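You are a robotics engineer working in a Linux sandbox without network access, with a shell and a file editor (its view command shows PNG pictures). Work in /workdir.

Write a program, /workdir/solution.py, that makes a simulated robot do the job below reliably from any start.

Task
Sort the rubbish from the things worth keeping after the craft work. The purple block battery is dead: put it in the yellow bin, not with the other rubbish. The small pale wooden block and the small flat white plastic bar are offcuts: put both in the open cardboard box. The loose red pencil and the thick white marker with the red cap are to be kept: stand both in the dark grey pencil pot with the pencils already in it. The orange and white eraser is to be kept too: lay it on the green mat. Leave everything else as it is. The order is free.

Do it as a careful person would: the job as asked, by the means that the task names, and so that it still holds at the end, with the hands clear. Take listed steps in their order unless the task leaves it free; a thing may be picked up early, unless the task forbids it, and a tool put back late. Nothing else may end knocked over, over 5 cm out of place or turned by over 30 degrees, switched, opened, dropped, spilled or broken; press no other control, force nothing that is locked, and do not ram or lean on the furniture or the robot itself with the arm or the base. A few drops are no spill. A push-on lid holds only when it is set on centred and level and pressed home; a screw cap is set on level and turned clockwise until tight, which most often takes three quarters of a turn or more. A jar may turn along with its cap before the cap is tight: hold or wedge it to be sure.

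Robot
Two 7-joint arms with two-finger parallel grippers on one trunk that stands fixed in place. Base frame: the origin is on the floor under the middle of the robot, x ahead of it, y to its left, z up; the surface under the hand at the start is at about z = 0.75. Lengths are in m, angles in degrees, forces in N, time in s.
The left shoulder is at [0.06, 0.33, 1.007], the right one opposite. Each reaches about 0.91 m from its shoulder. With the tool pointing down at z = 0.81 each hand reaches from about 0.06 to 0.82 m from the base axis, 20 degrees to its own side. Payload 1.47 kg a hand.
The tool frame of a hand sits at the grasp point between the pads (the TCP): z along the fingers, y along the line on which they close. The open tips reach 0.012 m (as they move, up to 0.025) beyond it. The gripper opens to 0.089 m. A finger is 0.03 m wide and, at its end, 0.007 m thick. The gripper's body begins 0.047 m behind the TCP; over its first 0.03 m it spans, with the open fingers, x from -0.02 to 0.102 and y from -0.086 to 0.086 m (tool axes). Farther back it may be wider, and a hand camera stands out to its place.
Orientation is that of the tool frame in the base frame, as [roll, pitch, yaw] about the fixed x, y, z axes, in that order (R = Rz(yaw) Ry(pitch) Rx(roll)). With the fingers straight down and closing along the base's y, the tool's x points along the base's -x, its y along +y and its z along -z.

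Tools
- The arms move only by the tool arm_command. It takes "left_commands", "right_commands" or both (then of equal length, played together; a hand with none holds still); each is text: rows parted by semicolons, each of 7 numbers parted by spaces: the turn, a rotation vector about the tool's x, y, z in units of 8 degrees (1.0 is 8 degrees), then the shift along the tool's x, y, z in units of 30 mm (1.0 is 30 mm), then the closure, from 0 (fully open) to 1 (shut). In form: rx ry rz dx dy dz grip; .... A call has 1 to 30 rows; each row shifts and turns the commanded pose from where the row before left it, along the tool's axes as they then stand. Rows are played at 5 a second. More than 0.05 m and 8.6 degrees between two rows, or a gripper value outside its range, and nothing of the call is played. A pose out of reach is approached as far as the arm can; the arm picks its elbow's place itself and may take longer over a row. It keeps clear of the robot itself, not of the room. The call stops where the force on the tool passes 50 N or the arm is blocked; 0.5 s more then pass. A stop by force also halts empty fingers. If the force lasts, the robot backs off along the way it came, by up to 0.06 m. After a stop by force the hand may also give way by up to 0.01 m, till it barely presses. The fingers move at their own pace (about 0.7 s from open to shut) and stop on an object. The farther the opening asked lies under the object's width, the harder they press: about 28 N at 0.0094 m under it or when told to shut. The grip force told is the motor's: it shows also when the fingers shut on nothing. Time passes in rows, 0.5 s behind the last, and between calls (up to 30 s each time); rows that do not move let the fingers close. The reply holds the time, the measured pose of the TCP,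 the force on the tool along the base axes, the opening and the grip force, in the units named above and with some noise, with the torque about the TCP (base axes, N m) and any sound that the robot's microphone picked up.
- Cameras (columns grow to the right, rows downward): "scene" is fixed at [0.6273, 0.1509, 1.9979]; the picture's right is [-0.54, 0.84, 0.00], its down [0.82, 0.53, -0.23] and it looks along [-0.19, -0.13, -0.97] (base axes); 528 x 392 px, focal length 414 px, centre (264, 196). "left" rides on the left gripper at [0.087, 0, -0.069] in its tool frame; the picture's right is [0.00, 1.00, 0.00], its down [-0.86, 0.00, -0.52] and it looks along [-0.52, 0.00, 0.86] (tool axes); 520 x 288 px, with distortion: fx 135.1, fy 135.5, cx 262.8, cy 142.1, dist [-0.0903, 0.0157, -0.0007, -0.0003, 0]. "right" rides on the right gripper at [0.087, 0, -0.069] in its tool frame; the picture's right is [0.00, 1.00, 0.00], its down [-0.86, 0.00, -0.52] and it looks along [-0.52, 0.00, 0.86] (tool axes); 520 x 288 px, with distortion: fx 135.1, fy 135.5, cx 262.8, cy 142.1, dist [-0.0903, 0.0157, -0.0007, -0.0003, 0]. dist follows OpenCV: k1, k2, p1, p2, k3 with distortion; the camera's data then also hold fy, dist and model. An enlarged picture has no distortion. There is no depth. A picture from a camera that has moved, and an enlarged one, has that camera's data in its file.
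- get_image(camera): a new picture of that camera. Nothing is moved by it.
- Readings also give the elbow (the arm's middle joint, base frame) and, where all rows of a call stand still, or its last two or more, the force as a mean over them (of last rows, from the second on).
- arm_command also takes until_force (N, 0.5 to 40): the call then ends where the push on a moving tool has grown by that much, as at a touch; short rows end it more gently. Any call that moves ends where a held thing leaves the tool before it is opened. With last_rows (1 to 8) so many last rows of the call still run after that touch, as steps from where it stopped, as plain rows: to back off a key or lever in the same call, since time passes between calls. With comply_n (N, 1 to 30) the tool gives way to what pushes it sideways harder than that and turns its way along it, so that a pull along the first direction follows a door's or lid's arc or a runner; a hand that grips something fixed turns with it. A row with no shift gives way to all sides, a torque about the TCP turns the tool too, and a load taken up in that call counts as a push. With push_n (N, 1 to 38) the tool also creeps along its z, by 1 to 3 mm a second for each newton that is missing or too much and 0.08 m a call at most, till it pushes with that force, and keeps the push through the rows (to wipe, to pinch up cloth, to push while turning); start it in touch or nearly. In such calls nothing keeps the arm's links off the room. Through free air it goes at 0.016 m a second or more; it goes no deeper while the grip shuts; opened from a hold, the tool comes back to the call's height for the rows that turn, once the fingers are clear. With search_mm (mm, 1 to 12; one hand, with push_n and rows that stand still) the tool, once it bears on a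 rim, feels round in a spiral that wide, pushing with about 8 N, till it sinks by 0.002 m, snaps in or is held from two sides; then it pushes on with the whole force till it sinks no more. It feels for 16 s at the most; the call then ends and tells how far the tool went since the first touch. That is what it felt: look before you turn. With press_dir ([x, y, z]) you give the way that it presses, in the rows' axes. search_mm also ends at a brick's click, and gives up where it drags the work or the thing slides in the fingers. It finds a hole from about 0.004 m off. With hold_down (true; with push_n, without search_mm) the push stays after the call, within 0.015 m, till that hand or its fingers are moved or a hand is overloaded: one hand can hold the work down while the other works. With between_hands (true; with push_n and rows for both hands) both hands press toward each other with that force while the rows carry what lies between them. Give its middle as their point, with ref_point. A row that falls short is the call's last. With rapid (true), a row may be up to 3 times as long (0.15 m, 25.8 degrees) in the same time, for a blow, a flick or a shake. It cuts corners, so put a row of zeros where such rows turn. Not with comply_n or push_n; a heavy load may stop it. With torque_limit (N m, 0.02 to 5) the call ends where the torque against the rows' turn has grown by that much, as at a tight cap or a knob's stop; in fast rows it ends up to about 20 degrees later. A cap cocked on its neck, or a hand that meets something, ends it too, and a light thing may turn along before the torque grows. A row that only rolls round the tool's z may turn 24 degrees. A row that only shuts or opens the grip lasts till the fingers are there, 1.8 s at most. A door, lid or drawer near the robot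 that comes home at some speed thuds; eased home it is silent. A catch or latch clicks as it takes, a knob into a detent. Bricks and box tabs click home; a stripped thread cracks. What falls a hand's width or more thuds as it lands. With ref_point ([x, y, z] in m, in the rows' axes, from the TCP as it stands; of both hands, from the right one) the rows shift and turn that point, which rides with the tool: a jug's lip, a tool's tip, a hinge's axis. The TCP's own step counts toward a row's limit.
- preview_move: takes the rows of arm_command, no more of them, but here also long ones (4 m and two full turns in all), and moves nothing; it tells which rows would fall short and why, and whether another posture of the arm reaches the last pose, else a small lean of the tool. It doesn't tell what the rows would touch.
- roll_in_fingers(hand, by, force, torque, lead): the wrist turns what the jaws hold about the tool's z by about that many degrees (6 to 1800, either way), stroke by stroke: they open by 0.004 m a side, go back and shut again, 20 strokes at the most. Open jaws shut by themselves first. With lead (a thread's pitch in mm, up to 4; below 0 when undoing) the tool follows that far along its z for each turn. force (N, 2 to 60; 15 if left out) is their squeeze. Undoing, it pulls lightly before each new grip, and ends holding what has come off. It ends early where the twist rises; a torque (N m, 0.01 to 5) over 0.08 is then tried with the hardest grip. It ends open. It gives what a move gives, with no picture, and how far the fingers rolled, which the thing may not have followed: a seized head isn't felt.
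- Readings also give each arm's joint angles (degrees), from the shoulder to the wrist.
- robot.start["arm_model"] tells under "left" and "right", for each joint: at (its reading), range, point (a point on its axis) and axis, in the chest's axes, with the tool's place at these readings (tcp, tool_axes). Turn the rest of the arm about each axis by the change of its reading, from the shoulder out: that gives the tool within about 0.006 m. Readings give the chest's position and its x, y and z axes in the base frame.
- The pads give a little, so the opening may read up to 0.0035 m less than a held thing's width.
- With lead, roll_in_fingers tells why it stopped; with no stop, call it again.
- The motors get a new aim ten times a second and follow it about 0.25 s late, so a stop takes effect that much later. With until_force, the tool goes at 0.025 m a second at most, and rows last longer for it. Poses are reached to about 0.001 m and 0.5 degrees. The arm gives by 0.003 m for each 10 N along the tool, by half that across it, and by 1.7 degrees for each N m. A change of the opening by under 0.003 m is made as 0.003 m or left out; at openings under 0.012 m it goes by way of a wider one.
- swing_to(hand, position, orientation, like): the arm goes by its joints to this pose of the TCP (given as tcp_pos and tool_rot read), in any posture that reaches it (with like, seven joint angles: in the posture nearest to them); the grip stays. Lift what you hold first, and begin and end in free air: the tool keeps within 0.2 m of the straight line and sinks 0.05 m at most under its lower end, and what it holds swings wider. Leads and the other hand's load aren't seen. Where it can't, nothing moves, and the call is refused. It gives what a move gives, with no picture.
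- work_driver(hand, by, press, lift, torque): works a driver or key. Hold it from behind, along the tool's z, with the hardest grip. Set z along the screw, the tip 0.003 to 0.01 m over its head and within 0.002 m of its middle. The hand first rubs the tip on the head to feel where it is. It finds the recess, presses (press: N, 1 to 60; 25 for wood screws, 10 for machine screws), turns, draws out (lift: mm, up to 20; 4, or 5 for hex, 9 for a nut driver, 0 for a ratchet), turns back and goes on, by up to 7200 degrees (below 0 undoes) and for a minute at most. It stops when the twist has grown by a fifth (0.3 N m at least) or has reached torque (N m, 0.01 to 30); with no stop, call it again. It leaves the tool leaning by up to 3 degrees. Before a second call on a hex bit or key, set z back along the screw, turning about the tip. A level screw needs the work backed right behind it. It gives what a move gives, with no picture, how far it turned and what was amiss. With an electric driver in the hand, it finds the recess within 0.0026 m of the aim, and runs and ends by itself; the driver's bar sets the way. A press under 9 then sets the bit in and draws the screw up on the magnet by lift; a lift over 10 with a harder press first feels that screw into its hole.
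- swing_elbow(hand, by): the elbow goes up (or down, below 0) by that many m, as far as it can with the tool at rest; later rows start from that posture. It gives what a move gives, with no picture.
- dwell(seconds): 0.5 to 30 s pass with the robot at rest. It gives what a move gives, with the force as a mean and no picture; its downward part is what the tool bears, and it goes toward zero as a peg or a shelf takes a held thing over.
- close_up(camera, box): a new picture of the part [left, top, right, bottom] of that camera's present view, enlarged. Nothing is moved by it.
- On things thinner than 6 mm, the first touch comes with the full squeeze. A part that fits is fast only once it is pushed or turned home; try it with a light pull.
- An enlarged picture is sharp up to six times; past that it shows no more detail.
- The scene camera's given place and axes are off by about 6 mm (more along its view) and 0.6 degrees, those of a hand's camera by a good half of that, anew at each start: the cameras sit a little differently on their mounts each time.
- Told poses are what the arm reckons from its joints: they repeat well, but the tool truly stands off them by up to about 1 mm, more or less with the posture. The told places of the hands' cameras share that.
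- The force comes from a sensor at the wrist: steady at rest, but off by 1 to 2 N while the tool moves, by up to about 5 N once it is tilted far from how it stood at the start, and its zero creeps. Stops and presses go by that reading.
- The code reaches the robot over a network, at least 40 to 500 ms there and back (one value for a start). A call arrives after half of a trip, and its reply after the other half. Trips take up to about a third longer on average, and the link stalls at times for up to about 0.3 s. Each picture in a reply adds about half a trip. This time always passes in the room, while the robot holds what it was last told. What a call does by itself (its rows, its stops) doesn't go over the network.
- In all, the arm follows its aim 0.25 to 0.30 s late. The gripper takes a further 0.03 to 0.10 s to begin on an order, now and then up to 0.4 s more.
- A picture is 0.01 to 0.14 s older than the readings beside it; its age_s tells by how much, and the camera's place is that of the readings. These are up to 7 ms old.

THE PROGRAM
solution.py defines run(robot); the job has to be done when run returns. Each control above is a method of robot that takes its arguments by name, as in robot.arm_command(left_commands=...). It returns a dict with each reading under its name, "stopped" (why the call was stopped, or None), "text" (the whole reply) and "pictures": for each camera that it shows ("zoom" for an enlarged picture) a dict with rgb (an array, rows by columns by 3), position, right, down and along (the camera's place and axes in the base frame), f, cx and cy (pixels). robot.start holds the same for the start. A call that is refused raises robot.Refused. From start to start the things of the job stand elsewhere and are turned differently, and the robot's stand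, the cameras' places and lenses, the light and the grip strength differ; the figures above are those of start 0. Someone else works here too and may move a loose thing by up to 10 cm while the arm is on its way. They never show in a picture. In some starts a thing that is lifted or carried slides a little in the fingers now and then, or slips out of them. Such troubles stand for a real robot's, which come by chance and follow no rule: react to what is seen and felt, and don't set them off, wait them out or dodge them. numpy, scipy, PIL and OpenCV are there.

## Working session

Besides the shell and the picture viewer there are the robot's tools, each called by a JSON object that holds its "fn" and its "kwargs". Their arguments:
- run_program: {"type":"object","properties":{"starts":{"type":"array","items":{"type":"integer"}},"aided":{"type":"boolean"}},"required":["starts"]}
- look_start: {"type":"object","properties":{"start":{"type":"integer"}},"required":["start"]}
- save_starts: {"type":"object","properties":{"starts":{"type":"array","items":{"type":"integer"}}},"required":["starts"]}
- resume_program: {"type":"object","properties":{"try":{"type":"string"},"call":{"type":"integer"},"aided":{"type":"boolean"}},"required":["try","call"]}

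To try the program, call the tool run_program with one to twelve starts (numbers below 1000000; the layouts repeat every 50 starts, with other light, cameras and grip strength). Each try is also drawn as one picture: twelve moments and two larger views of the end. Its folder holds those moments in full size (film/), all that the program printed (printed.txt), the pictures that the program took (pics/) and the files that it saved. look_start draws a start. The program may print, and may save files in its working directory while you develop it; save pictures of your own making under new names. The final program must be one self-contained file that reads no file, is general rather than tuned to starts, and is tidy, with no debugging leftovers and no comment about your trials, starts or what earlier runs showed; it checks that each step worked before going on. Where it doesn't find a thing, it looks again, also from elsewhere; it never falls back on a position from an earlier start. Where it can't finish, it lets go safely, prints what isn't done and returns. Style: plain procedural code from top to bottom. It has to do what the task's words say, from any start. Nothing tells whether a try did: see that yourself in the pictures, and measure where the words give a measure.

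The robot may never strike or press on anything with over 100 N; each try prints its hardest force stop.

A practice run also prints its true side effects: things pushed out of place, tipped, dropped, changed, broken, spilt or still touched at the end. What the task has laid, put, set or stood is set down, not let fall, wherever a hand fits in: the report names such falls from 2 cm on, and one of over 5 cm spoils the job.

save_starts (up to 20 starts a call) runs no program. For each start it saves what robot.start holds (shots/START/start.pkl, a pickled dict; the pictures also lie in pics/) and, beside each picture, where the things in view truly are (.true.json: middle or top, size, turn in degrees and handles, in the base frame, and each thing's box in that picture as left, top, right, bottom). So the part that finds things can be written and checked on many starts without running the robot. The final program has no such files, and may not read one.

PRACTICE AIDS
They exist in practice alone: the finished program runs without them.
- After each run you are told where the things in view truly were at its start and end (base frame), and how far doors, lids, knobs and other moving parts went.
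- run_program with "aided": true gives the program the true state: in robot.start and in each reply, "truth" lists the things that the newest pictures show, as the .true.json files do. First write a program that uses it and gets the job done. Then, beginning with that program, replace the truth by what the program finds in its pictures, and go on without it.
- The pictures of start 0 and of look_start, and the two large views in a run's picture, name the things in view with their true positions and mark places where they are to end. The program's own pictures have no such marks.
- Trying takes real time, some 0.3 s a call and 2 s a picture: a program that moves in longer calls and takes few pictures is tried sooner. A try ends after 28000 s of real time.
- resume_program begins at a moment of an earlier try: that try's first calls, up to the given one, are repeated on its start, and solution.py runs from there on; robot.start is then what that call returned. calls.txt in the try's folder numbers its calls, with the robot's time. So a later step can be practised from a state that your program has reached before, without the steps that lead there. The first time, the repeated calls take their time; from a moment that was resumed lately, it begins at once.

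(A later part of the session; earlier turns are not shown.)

```bash
cd /workdir && ls && cat mk.sh && cat p_drop.py && wc -l p_*.py && cat p_head.py p_pic.py
```

```text
cal.pkl
data
det.py
ed.py
ev.sh
kin.py
lg.sh
lib.py
mk.sh
mlib.py
mont.py
old
p_aid.py
p_det.py
p_dev.py
p_drop.py
p_head.py
p_job.py
p_move.py
p_pic.py
p_see.py
p_tmp.py
pics
potgeo.py
runs
shots
solution.py
start0
t_b.py
t_cal.py
t_d1.py
t_det.py
t_e.py
t_h.py
t_k.py
t_p.py
t_pot.py
t_pot2.py
t_q.py
t_q2.py
t_r.py
t_room.py
t_s.py
t_v.py
tl.py
vis.py
cat p_head.py p_pic.py p_det.py p_see.py p_move.py p_job.py p_dev.py $@ > solution.py

_carry = carry
_dropped = set()
def carry(robot, hand, load, end):
    n = load['name']; variant = int(robot.start['pictures']['scene']['position'][0] * 1e4) % 2
    variant = VARIANT.get(round(things['pot']['place'][1] * 20), 0)
    if n in _dropped or (n in PEN_HOLD and end[4] > 0):
        return _carry(robot, hand, load, end)
    _dropped.add(n)
    over = (n, variant) in (('battery', 1), ('block', 0), ('bar', 2), ('battery', 2))
    if over:
        _carry(robot, hand, load, end + [0, 0, 0, 20, 10, 0])
    else:
        s = arms[hand]['pose']; mid = s + (end - s) * (0.7 if n in PEN_HOLD else 0.3); mid[:2] = s[:2] * 0.6 + np.array([0.4, -0.05]) * 0.4
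        mid[2] = 0.93 if n in PEN_HOLD else 0.87; mid[5] = 0 if n in PEN_HOLD else 35
        move(robot, hand, [raised(s, mid[2] - s[2]), mid])
    LOG('TESTDROP failed', n, over)
    set_grip(robot, hand, 0.06); set_grip(robot, hand, 0)
    return False
VARIANT = {1: 0, 2: 1, 3: 2}
   55 p_aid.py
  275 p_det.py
   53 p_dev.py
   20 p_drop.py
   71 p_head.py
  471 p_job.py
  244 p_move.py
  161 p_pic.py
  211 p_see.py
   12 p_tmp.py
 1573 total
"""Sort the craft table: battery to the bin, offcuts to the box, pens to the pot, eraser to the mat.

A pose is [x, y, z, yaw, tilt, roll] in m and degrees: the tool points down, is turned by yaw, and
is leant by tilt about the line on which its fingers close and by roll across it. A place is [x, y, yaw].
"""
import cv2
import numpy as np
from scipy.optimize import least_squares, minimize
from scipy.spatial.transform import Rotation

TABLE = 0.75
FLOOR = TABLE + 0.003
HIGH = TABLE + 0.25
SIDE = {'left': 1, 'right': -1}
HOME = {'battery': 'bin', 'bar': 'box', 'block': 'box', 'eraser': 'mat', 'marker': 'pot', 'pencil': 'pot'}
HOVER = {'bin': 0.98, 'box': 0.99, 'pot': 1.05, 'mat': 0.95, 'table': 0.98}
PEN_HOLD = {'marker': 0.058, 'pencil': 0.048}
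PEN_TILTS = (55, 45)
WORK_AREA = (0.2, 0.72, -0.42, 0.38)
FULL_WIDTH = 0.089
POT_INSIDE, POT_HEIGHT = 0.0325, 0.095
CONTAINERS = {'bin': ((0.145, 0.23), (0.15, 0.235), 0.125), 'box': ((0.21, 0.25), (0.18, 0.22), 0.14)}

arms = {}
cameras = {}
things = {}
room = {}


def turn(vector):
    return cv2.Rodrigues(np.asarray(vector, float))[0]


def turn_between(a, b):
    return cv2.Rodrigues(a.T @ b)[0].ravel()


def heading(yaw):
    return np.array([np.cos(np.radians(yaw)), np.sin(np.radians(yaw)), 0])


def nearest_turn(yaw, near, period=360):
    return near + (yaw - near + period / 2) % period - period / 2


def frame(pose):
    yaw, tilt, roll = np.radians(pose[3:])
    return turn([0, 0, yaw]) @ turn([0, np.pi + tilt, 0]) @ turn([roll, 0, 0])


def placed(points, place):
    """Points of a thing's own frame (z from the table) in the base frame."""
    return np.asarray(points) @ turn([0, 0, np.radians(place[2])]).T + [place[0], place[1], TABLE]


def raised(pose, by):
    return pose + [0, 0, by, 0, 0, 0]


def around(place, reach):
    return place[0] - reach, place[0] + reach, place[1] - reach, place[1] + reach


def within(points, area):
    return (points[..., 0] > area[0]) & (points[..., 0] < area[1]) & (points[..., 1] > area[2]) & (points[..., 1] < area[3])


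def apart(a, b):
    return np.hypot(a[..., 0] - b[..., 0], a[..., 1] - b[..., 1])


# ---------------------------------------------------------------- pictures

def grid(x0, x1, y0, y1, step, z):
    x, y = np.meshgrid(np.arange(x0, x1, step), np.arange(y0, y1, step), indexing='ij')
    return np.dstack([x, y, np.full_like(x, z)])


def blur(image, sigma):
    return cv2.GaussianBlur(image, (0, 0), sigma)


def ramp(values, low, high):
    return np.clip((values - low) / (high - low), 0, 1).astype(np.float32)


def mounted(picture, fix):
    """The picture with its camera's place and axes put right by a shift and a turn."""
    axes = np.column_stack([picture['right'], picture['down'], picture['along']])
    return dict(picture, eye=picture['position'] + axes @ fix[:3], axes=axes @ turn(fix[3:]))


def project(picture, points):
    rays = (points - picture['eye']) @ picture['axes']
    return rays[..., :2] / np.maximum(rays[..., 2:], 1e-3) * picture['f'] + [picture['cx'], picture['cy']]


def on_level(picture, pixels, z):
    flat = (pixels - [picture['cx'], picture['cy']]) / picture['f']
    rays = np.concatenate([flat, np.ones_like(flat[..., :1])], -1) @ picture['axes'].T
    return picture['eye'] + rays * (z - picture['eye'][2]) / rays[..., 2:]


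def inside(picture, pixels):
    return ((pixels > 1) & (pixels < np.array(picture['rgb'].shape[1::-1]) - 2)).all(-1)


def sample(image, pixels):
    pixels = pixels.astype(np.float32)
    parts = np.array_split(pixels, len(pixels) // 30000 + 1)
    return np.concatenate([cv2.remap(image, part, None, cv2.INTER_LINEAR, borderMode=cv2.BORDER_REPLICATE) for part in parts])


def flatten(pictures, points):
    """The colours at a grid of points, each from the first picture that shows it, and where one does."""
    rgb, seen = np.zeros(points.shape, np.float32), np.zeros(points.shape[:2], bool)
    for picture in pictures:
        pixels = project(picture, points)
        new = inside(picture, pixels) & ~seen
        rgb[new] = sample(picture['rgb'], pixels)[new]
        seen |= new
    return rgb, seen


def pixels_now(robot, camera, points):
    """Where the camera's own, unenlarged picture shows the points at present."""
    lens = robot.start['pictures'][camera]
    axes, eye = np.column_stack([lens['right'], lens['down'], lens['along']]), lens['position']
    if camera in arms:
        spin = arms[camera]['axes'] @ Rotation.from_euler('xyz', robot.start[camera + '_tool_rot'], degrees=True).as_matrix().T
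        axes, eye = spin @ axes, arms[camera]['pose'][:3] + spin @ (eye - robot.start[camera + '_tcp_pos'])
    rays = (points - eye) @ axes
    rays = np.clip(rays[:, :2] / np.maximum(rays[:, 2:], 1e-3), -1.8, 1.8)
    squared = (rays ** 2).sum(1, keepdims=True)
    k1, k2 = lens.get('dist', [0, 0])[:2]
    pixels = rays * (1 + k1 * squared + k2 * squared ** 2) * lens['f'] + [lens['cx'], lens['cy']]
    return np.clip(pixels, 0, lens['rgb'].shape[1::-1])


def enlarged(robot, camera, low, high):
    picture = robot.close_up(camera=camera, box=[int(value) for value in (*low, *high)])['pictures']['zoom']
    return mounted(dict(picture, camera=camera), cameras[camera]['fix'])


def shoot(robot, camera, points):
    """A list with one enlarged picture of the points, empty if the camera doesn't face them."""
    pixels = pixels_now(robot, camera, points)
    low, high = pixels.min(0), pixels.max(0)
    return [enlarged(robot, camera, low, high)] if (high - low).min() > 12 else []


def scene_tiles(robot, area):
    """Enlarged pictures of the scene camera that cover the area, and its whole view."""
    lens = robot.start['pictures']['scene']
    size = np.array(lens['rgb'].shape[1::-1])
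    tile = size * min(1, lens['f'] / 950)
    pixels = pixels_now(robot, 'scene', grid(*area, 0.02, TABLE).reshape(-1, 3))
    low, high = pixels.min(0), pixels.max(0)
    counts = np.ceil((high - low) / tile).astype(int)
    low = np.minimum(low, size - tile)
    starts = [np.linspace(low[k], max(low[k], high[k] - tile[k]), counts[k]) for k in (0, 1)]
    corners = [np.array([left, top]) for left in starts[0] for top in starts[1]]
    return [enlarged(robot, 'scene', corner, corner + tile) for corner in corners
            if ((pixels > corner) & (pixels < corner + tile)).all(1).any()] + [enlarged(robot, 'scene', (0, 0), size)]


def chroma(rgb):
    """Lightness, redness and blueness on a log scale."""
    log = np.log(rgb.astype(np.float32) + 8)
    return log.mean(-1), log[..., 0] - log[..., 1], log[..., 2] - log[..., 1]


def wood_colour(pictures):
    _, red, blue = chroma(np.vstack([picture['rgb'].reshape(-1, 3)[::7] for picture in pictures]))
    wood = (red > 0.03) & (red < 0.45) & (blue < -0.08) & (blue > -0.6)
    return np.median(red[wood]), np.median(blue[wood])


def grain(pictures, points):
    """The fine pattern of the table's wood at a grid of points, and where there is wood."""
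    rgb, seen = flatten(pictures, points)
    log = np.log(blur(rgb, 1.0) + 8)
    warm = (log[..., 0] - log[..., 2] > 0.15) & (log[..., 0] > log[..., 1]) & seen
    even = np.abs(log - np.log(cv2.medianBlur(rgb.astype(np.uint8), 31) + 8.0)).max(2) < 0.25
    wood = cv2.erode((warm & even).astype(np.uint8), np.ones((5, 5))).astype(np.float32)
    grey = log.mean(2)
    return ((grey - blur(grey * wood, 4) / (blur(wood, 4) + 1e-6)) * wood).astype(np.float32), wood


def grain_matches(reference, picture, points, reach, half=24):
    """Pairs of points: where the picture, and where the reference, shows the same patch of wood."""
    pattern, wood = grain([picture], points)
    pairs, margin = [], reach + half
    for i in range(margin, points.shape[0] - margin, 20):
        for j in range(margin, points.shape[1] - margin, 20):
            window = np.s_[i - half:i + half + 1, j - half:j + half + 1]
            if wood[window].mean() < 0.85:
                continue
            match = cv2.matchTemplate(reference[i - margin:i + margin + 1, j - margin:j + margin + 1],
                                      pattern[window], cv2.TM_CCOEFF_NORMED)
            a, b = np.unravel_index(match.argmax(), match.shape)
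            if match[a, b] > 0.45 and min(a, b) > 0 and max(a, b) < 2 * reach:
                fine = [(v[0] - v[2]) / (2 * (v[0] + v[2] - 2 * v[1]) - 1e-9) for v in (match[a - 1:a + 2, b], match[a, b - 1:b + 2])]
                pairs.append([points[i, j], points[i, j] + 0.001 * np.array([a - reach + fine[0], b - reach + fine[1], 0])])
    return np.array(pairs).reshape(-1, 2, 3)


def fit_mounts(tiles, views):
    """Find how the cameras sit on their mounts: all must show the table's grain at the same places."""
    points = grid(0.18, 0.70, -0.36, 0.36, 0.001, TABLE)
    spread = np.r_[[0.008] * 3, [0.01] * 3, ([0.004] * 3 + [0.006] * 3) * 2]
    names, fixes = ['scene', 'left', 'right'], np.zeros(18)

    def fixed(picture, fixes):
        return mounted(picture, fixes.reshape(3, 6)[names.index(picture['camera'])])

    def misfit(fixes):
        misses = [on_level(fixed(view, fixes), own, TABLE) - on_level(fixed(tiles[0], fixes), other, TABLE)
                  for view, own, other in links]
        return np.r_[np.concatenate(misses)[:, :2].ravel() / tolerance, fixes / spread]

    for reach, tolerance in ((34, 0.003), (4, 0.0006)):
        reference, links = grain([fixed(tile, fixes) for tile in tiles], points)[0], []
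        for view in views:
            pairs = grain_matches(reference, fixed(view, fixes), points, reach)
            links.append((view, project(fixed(view, fixes), pairs[:, 0]), project(fixed(tiles[0], fixes), pairs[:, 1])))
        fixes = least_squares(misfit, fixes, loss='cauchy', x_scale=spread).x
    LOG('cal', [len(link[1]) for link in links], np.median(np.abs(misfit(fixes))) * tolerance)
    for name, fix in zip(names, fixes.reshape(3, 6)):
        cameras[name] = dict(fix=fix, wood=wood_colour([picture for picture in tiles + views if picture['camera'] == name]))
```

```bash
cd /workdir && cat p_det.py
```

```text
# ---------------------------------------------------------------- finding things in pictures

def top_view(pictures, area, step=0.001):
    """The pictures laid flat on the table's plane, with a map for each kind of colour."""
    eye, wood = pictures[0]['eye'], cameras[pictures[0]['camera']]['wood']
    rgb, seen = flatten(pictures, grid(*area, step, TABLE))
    light, red, blue = chroma(blur(rgb, 0.6))
    red, blue = red - wood[0], blue - wood[1]
    green = ramp(red, -0.45, -0.8) * ramp(blue, 0.5, 0.35)
    yellow = ramp(blue, -0.25, -0.45) * ramp(np.abs(red), 0.25, 0.15)
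    plastic = cv2.morphologyEx(yellow, cv2.MORPH_OPEN, np.ones((round(0.014 / step),) * 2))
    brown = ramp(np.abs(red), 0.22, 0.13) * ramp(np.abs(blue), 0.22, 0.12)
    grey = ramp(blue, 0.08, 0.18) * ramp(red, 0.03, -0.06) * ramp(red, -0.5, -0.35)
    fine = light - blur(light, 0.004 / step)
    every = round(0.004 / step)
    ground = (seen & (green + brown + plastic > 0.5))[::every, ::every].astype(np.float32)
    level = (light + 0.3 * green - 0.2 * plastic)[::every, ::every]
    filled = np.where(ground > 0, level, (blur(level * ground, 6) + 1e-3 * np.median(level)) / (blur(ground, 6) + 1e-3))
    shade = cv2.medianBlur(np.clip(filled * 40, 0, 255).astype(np.uint8), 19).astype(np.float32) / 40
    light = light - cv2.resize(blur(shade, 1.5), light.shape[::-1])
    purple = ramp(light, 0.0, -0.25) * ramp(red, -0.05, 0.08) * ramp(blue - 0.2 * red, 0.15, 0.28)
    maps = dict(green=green, yellow=yellow, plastic=plastic, lacquer=yellow - plastic, brown=brown,
                white=grey * ramp(light, 0.25, 0.5),
                slate=grey * ramp(light, 0.05, -0.15),
                metal=grey * ramp(light, -0.15, 0.3),
                pale=brown * ramp(light, 0.12, 0.32),
                dark=ramp(light, -0.35, -0.7),
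                red=ramp(red + 0.55 * blue, 0.08, 0.24) * ramp(blue, -0.02, 0.08) * ramp(light, -1.0, -0.7),
                orange=(ramp(red, -0.12, -0.03) * ramp(blue, 0.22, 0.12) * ramp(light + red - np.minimum(blue, 0), 0.12, 0.32)
                        * ramp(red - 0.25 * np.minimum(blue, 0), 0.75, 0.6)),
                purple=purple, purplish=cv2.dilate(ramp(blur(purple, 0.001 / step), 0.1, 0.4), np.ones((round(0.05 / step),) * 2)),
                bare=np.maximum(brown * ramp(light, 0.33, 0.25) * ramp(light, -0.7, -0.5), green),
                ground=np.maximum(np.maximum(brown, green), plastic),
                ridge=ramp(fine, -0.03, 0.09), groove=ramp(fine, 0.03, -0.07))
    return dict({key: value * seen for key, value in maps.items()}, rgb=rgb, seen=seen, step=step, eye=eye,
                axes=np.array([[0.0, 1, 0], [1, 0, 0], [0, 0, -1]]), f=(eye[2] - TABLE) / step,
                cx=(eye[1] - area[2]) / step, cy=(eye[0] - area[0]) / step, L=light, U=red, V=blue)


def patch(x0, x1, y0, y1, z, count=24):
    """Points spread evenly over a level rectangle."""
    along, across = (np.arange(count) + 0.5) / count, (np.arange(count) * 0.618034 % 1 * (count - 1) + 0.5) / count
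    a, b = (along, across) if x1 - x0 >= y1 - y0 else (across, along)
    return np.column_stack([x0 + a * (x1 - x0), y0 + b * (y1 - y0), np.full(count, z)])


def ring(radius, z, count=48):
    angles = np.arange(count) * 2 * np.pi / count
    return np.column_stack([radius * np.cos(angles), radius * np.sin(angles), np.full(count, z)])


def corners(name):
    """The corners of a container's foot and rim."""
    foot, rim, height = CONTAINERS[name]
    return np.vstack([outline(*foot, 0, 1), outline(*rim, height, 1)])


def face(colour, x0, x1, width, z, ends=(0, 1), rim=0.004, slack=0.001):
    """Terms for a rectangle that has the colour, in both its halves, while its surroundings don't."""
    inner, outer, middle = width / 2 - slack, width / 2 + slack, (x0 + x1) / 2
    halves = [patch(a, b, -inner, inner, z) for a, b in ((x0 + slack, middle), (middle, x1 - slack))]
    round_it = [patch(x0, x1, y, y + rim, z) for y in (outer, -outer - rim)]
    round_it += [patch(x, x + rim, -inner, inner, z) for x in np.array([x0 - slack - rim, x1 + slack])[list(ends)]]
    return [(colour, points, 1) for points in halves] + [(colour, points, -0.8) for points in round_it]


# For each thing, the ways it may lie: its size so, and terms (colour, points, weight; below 0 for "not this colour").
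LOOKS = {
    'bar': [((0.06, 0.016, 0.005), face('white', -0.03, 0.03, 0.016, 0.005))],
    'block': [((0.06, width, height), face('pale', -0.03, 0.03, width, height)) for width, height in ((0.018, 0.009), (0.009, 0.018))],
    'eraser': [((0.062, width, height), face('white', 0.0085, 0.031, width, height)
                + face('orange', -0.0295, 0.0085, width + 0.001, height, ends=(0,))) for width, height in ((0.022, 0.012), (0.012, 0.022))],
    'marker': [((0.135, 0.018, 0.018), face('red', 0.021, 0.068, 0.018, 0.01, ends=(1,), rim=0.006)
                + face('white', -0.06, 0.018, 0.017, 0.01))],
    'pencil': [((0.138, 0.008, 0.007), face('red', -0.069, 0.0525, 0.008, 0.004)
                + [('ground', patch(-0.07, 0.07, y, y + 0.004, 0), 0.8) for y in (-0.014, 0.01)]
                + [('ridge', patch(0.056, 0.061, -0.001, 0.001, 0.004, 6), 0.5),
                   ('groove', patch(0.065, 0.068, -0.0004, 0.0004, 0.004, 4), 0.5)])],
    'battery': [((0.026, 0.018, 0.049),
                 [('slate', np.vstack([patch(-0.012, 0.012, y - 0.0015, y + 0.0015, 0.046, 12) for y in (0.0062, -0.0062)]
                                      + [patch(x - 0.001, x + 0.001, -0.005, 0.005, 0.046, 5) for x in (-0.0115, 0, 0.0115)]), 1)]
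                 + [('metal', ring(0.0018, 0.048, 6) + [x, 0, 0], 1) for x in (0.0064, -0.0064)]
                 + [('slate', patch(x, x + 0.005, -0.008, 0.008, 0.046, 12), -0.6) for x in (-0.022, 0.017)]
                 + [('lacquer', patch(-0.02, 0.02, y, y + 0.007, 0.046), -0.9) for y in (-0.019, 0.012)]
                 + [('ground', ring(0.032, 0.046, 16), 0.6), ('purplish', ring(0, 0.046, 1), 0.35)])]
    + [((0.049, width, height), face('purple', -0.022, 0.022, width, height)) for width, height in ((0.026, 0.018), (0.018, 0.026))],
    'pot': [((0.072, 0.072, 0.095), [('dark', np.vstack([ring(radius, 0.095, 16) for radius in (0.012, 0.022, 0.028)]), 1),
                                     ('ridge', ring(0.035, 0.095), 0.9), ('groove', ring(0.031, 0.095), 0.9),
                                     ('ground', ring(0.075, 0, 24), 0.9)])],
}
# Where a pen's red begins (+1) or ends (-1), along it from its middle.
RED_EDGES = {'marker': ((-0.06, -1), (0.0205, 1), (0.068, -1)), 'pencil': ((-0.069, 1),)}
LEAST_RATING = {'bar': 0.55, 'block': 0.42, 'eraser': 0.25, 'marker': 0.2, 'pencil': 0.28, 'battery': 0.35, 'pot': 0.13, 'box': 0.22, 'bin': 0.35}


def rate(view, terms, places, floor=0.0):
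    """How well the view fits the terms at each place, from 0 to 1. Places that sink to the floor are given up."""
    total = np.ones(len(places), np.float32)
    spots = ((places[:, 0] - view['eye'][0]) * 1j + places[:, 1] - view['eye'][1]).astype(np.complex64)
    spins = np.exp(-1j * np.radians(places[:, 2])).astype(np.complex64)
    for colour, points, weight in terms:
        alive = np.flatnonzero(total > floor)
        if len(alive):
            offsets = (points[:, 0] * 1j + points[:, 1]).astype(np.complex64)
            gain = (view['f'] / (view['eye'][2] - TABLE - points[:, 2])).astype(np.float32)
            pixels = (spots[alive, None] + spins[alive, None] * offsets) * gain + np.complex64(view['cx'] + 1j * view['cy'])
            share = sample(view[colour], pixels.view(np.float32).reshape(len(alive), -1, 2)).mean(1)
            total[alive] *= 1 - weight * (1 - share) if weight > 0 else 1 + weight * share
    return total


def best_fits(view, size, terms, area):
    """The places within the area where the terms fit best, each with its rating."""
    step, turn_step = (0.004 if size[1] > 0.1 else 0.002), (3 if size[0] > 0.1 else 8)
    colour, points, _ = terms[0]
    anchor = points.mean(0)
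    spots = grid(*area, step, TABLE + anchor[2])
    spots = spots[sample(blur(view[colour], 0.002 / view['step']), project(view, spots)) > 0.2]
    yaws = np.arange(0, 1 if size[0] == size[1] else 360 if size[0] > 0.061 and size[1] < 0.1 else 180, turn_step)
    shifts = np.column_stack([anchor[0] * np.cos(np.radians(yaws)), anchor[0] * np.sin(np.radians(yaws)), -yaws])
    places = (spots[:, None] * [1, 1, 0] - shifts).reshape(-1, 3)
    if not len(places):
        return []
    ratings = np.concatenate([rate(view, terms, part, 0.015) for part in np.array_split(places, len(places) // 60000 + 1)])
    cube = np.stack(np.meshgrid(*[np.linspace(-1, 1, 5)] * 3), -1).reshape(-1, 3) * [step, step, turn_step]
    fits = []
    for _ in range(5):
        place = places[ratings.argmax()]
        ratings[(apart(places, place) < 0.012) & (np.abs(nearest_turn(places[:, 2] - place[2], 0)) < 20)] = 0
        for scale in (1, 1, 1, 0.7, 0.4):
            near = rate(view, terms, place + scale * cube)
            place = place + scale * np.average(cube, 0, (near / (near.max() + 1e-9)) ** 20 + 1e-9)
        fits.append((float(near.max()), place))
    return fits


def fit_bin(view):
    """The bin's place, from the yellow outline that its eight corners make, and how well that fits."""
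    blobs = cv2.findContours((view['plastic'] > 0.5).astype(np.uint8), cv2.RETR_EXTERNAL, cv2.CHAIN_APPROX_SIMPLE)[0]
    if not blobs:
        return []
    filled = cv2.fillConvexPoly(np.zeros_like(view['yellow']), cv2.convexHull(max(blobs, key=cv2.contourArea)), 1)
    soft = blur(np.maximum(view['yellow'], cv2.erode(filled, np.ones((round(0.012 / view['step']),) * 2))), 0.0015 / view['step'])

    def misfit(place):
        hull = cv2.convexHull(project(view, placed(corners('bin'), place)).astype(np.float32))[:, 0]
        edges = np.roll(hull, -1, 0) - hull
        points = hull[:, None] + edges[:, None] * np.linspace(0.03, 0.97, 30)[:, None]
        outward = (edges[:, ::-1] * [1, -1] / np.linalg.norm(edges, axis=1)[:, None])[:, None] / view['step']
        fit = sum(sample(soft, points - depth * outward) - sample(soft, points + depth * outward) for depth in (0.002, 0.006, 0.015))
        return -np.average(fit.mean(1), weights=np.linalg.norm(edges, axis=1)) / 3

    middle = on_level(view, np.argwhere(filled).mean(0)[::-1], TABLE + 0.08)
    spots = grid(*around(middle, 0.031), 0.015, 0).reshape(-1, 3)
    starts = sorted((spot + [0, 0, yaw] for spot in spots for yaw in range(0, 180, 10)), key=misfit)[:4]
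    fits = [minimize(misfit, start, method='Nelder-Mead',
                     options=dict(initial_simplex=start + np.diag([0, 0.01, 0.01, 6])[:, 1:], xatol=0.01, fatol=1e-4)) for start in starts]
    return [(-fit.fun, fit.x) for fit in fits]


def fit_box(view, area, step=0.0015):
    """The box's place, from the four straight edges between its lit rim and the shade inside, and how well they fit."""
    middle = np.array([area[0] + area[1], area[2] + area[3]]) / 2
    reach = np.hypot(area[1] - area[0], area[3] - area[2]) / 2 + 0.12
    points = grid(-reach, reach, -reach, reach, step, 0.14)
    light = blur(chroma(view['rgb'])[0], 0.0008 / view['step'])

    def fit(yaw):
        spots = placed(points, [*middle, yaw])
        pixels = project(view, spots)
        turned = sample(light, pixels)
        rating = cv2.blur(sample(view['brown'], pixels), (130, 100)) * within(spots, area)
        for axis, half, window in ((0, 0.081, (125, 1)), (1, 0.1015, (1, 99))):
            rise = cv2.blur(np.clip(np.roll(turned, -1, axis) - np.roll(turned, 1, axis), -0.25, 0.25), window)
            for side in (-1, 1):
                outward = side * np.roll(rise, -side * round(half / step), axis)
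                rating *= ramp(np.maximum(outward, -0.4 * outward), -0.005, 0.18) ** 0.5
        return float(rating.max()), np.r_[spots.reshape(-1, 3)[rating.argmax(), :2], yaw]

    yaw = max((fit(yaw) for yaw in range(0, 180, 3)), key=lambda found: found[0])[1][2]
    return [fit(yaw + more) for more in range(-2, 3)]


def fit_rim(views, place):
    """The pot's place, from its rim in several views."""
    for step in (0.001, 0.0003):
        places = grid(*around(place, 10 * step), step, 0).reshape(-1, 3)
        place = places[np.prod([rate(view, LOOKS['pot'][0][1], places) for view in views], axis=0).argmax()]
    return place


def pen_axes(lines):
    """Lines are x and y at the pot's floor and at its rim. Returns their points at the rim and their directions."""
    feet, rims = np.insert(lines[:, :2], 2, FLOOR, 1), np.insert(lines[:, 2:], 2, TABLE + POT_HEIGHT, 1)
    return rims, (rims - feet) / np.linalg.norm(rims - feet, axis=1)[:, None]


def pen_contrast(pictures, lines, radius):
    """How clearly a pen of the radius and of one colour shows along each line, where no other pen was found."""
    rims, axes = pen_axes(lines)
    points = (rims[:, None] + axes[:, None] * np.linspace(-0.008 if radius < 0.005 else 0.005, 0.035, 10)[:, None]).astype(np.float32)
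    contrasts, colours = [], []
    for picture in pictures:
        side = np.cross(axes, rims - picture['eye'])
        middle = project(picture, points)
        outward = project(picture, points + radius * (side / np.linalg.norm(side, axis=1)[:, None])[:, None]) - middle
        bands = np.array([sample(picture['tones'], middle + share * outward)
                          for share in (0.5, -0.5, 1 + 0.0015 / radius, -1 - 0.0015 / radius)])
        free = 1.001 - bands[:2, ..., 3].max(0)
        own = (bands[:2, ..., :3].mean(0) * free[..., None]).sum(1) / free.sum(1)[:, None]
        unlike = np.minimum(np.linalg.norm(bands[..., :3] - own[:, None], axis=3) + 0.08 * bands[..., 3], 0.5)
        contrasts.append(((unlike[2:].min(0) - unlike[:2].mean(0)) * free).mean(1))
        colours.append(own[:, 1:])
    return np.mean(contrasts, 0) + 0.5 * np.min(contrasts, 0) - 0.5 * np.linalg.norm(np.std(colours, 0), axis=1)


def pencil_point(pictures, rim, axis):
    """Where, near the line, the pictures show a dark point on a pale cone."""
    across = np.cross(axis, [1, 0, 0])
    offsets = grid(-0.005, 0.0051, -0.005, 0.0051, 0.0007, 0).reshape(-1, 3)[:, :2] @ [across, np.cross(axis, across)]
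    points = rim + np.arange(0.025, 0.09, 0.001)[:, None, None] * axis + offsets
    rating = -25 * np.linalg.norm(offsets, axis=1)
    for picture in pictures:
        light = picture['tones'][..., 0]
        rating = rating + np.clip(sample(blur(light, 3) - light, project(picture, points)), -0.1, 0.25)
        rating = rating + 0.3 * np.clip(sample(light, project(picture, points - 0.007 * axis)) - sample(light, project(picture, points)), -0.5, 0.4)
    return points.reshape(-1, 3)[rating.argmax()] + 0.005 * axis


def find_pens(pictures, place):
    """The pens in the pot, the clearest first, each as foot, top and radius."""
    pictures = [dict(picture, tones=np.dstack([*chroma(blur(picture['rgb'], 0.7)), picture['rgb'][..., 0]]) * np.float32([0.7, 1, 1, 0]))
                for picture in pictures]
    cube = np.stack(np.meshgrid(*[[-1, 0, 1]] * 4), -1).reshape(-1, 4) * [0.002, 0.002, 0.001, 0.001]
    likely, pens = {}, []
    for radius in (0.0095, 0.0036):
        reach = POT_INSIDE - radius
        feet = np.vstack([ring(reach * share, 0, int(30 * share) + 1) for share in (1, 0.75, 0.45, 0)])[:, :2]
        rims = np.vstack([ring(reach * share, 0, int(72 * share) + 1) for share in np.arange(1, 0, -0.1)])[:, :2]
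        lines = np.column_stack([np.repeat(feet, len(rims), 0), np.tile(rims, (len(feet), 1))]) + np.tile(place[:2], 2)
        likely[radius] = lines[np.argsort(-pen_contrast(pictures, lines, radius))[:4000]]
    for _ in range(12):
        fits = []
        for radius, lines in likely.items():
            line = lines[pen_contrast(pictures, lines, radius).argmax()]
            for scale in (1, 1, 0.5, 0.5, 0.25):
                near = pen_contrast(pictures, line + scale * cube, radius)
                line = line + scale * cube[near.argmax()]
            fits.append((near.max() - (0.1 if radius > 0.005 else 0), radius, line))
        rating, radius, line = max(fits, key=lambda fit: fit[0])
        if rating < 0.09:
            break
        (rim,), (axis,) = pen_axes(line[None])
        foot = np.r_[line[:2], FLOOR]
        top = foot + 0.135 * axis if radius > 0.005 else pencil_point(pictures, rim, axis)
        leaning = axis[2] < 0.955
        if rating > (0.11 if leaning else 0.24 if radius < 0.005 else 0.17):
            pens.append((rim + (rim - top) * (rim[2] - FLOOR) / (top[2] - rim[2]), top, radius))
        for picture in pictures:
            ends = project(picture, np.array([rim - 0.035 * axis, top - radius * axis])).astype(int).tolist()
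            width = 2 * radius * picture['f'] / ((rim + 0.02 * axis - picture['eye']) @ picture['axes'][:, 2])
            picture['tones'][cv2.line(np.zeros(picture['rgb'].shape[:2], np.uint8), *ends, 1, round(width)) > 0, 3] = 1
    return pens


def locate(view, name, area):
    """All fits of the thing within the area, the best first. Only a thing that was picked up may have tipped over."""
    if name in CONTAINERS:
        found = [dict(rating=rating, place=place) for rating, place in (fit_bin(view) if name == 'bin' else fit_box(view, area))]
    else:
        found = [dict(rating=rating, place=place, size=size)
                 for size, terms in LOOKS[name][:None if name in room['origins'] else 1] for rating, place in best_fits(view, size, terms, area)]
    return sorted(found, key=lambda thing: -thing['rating'])
```

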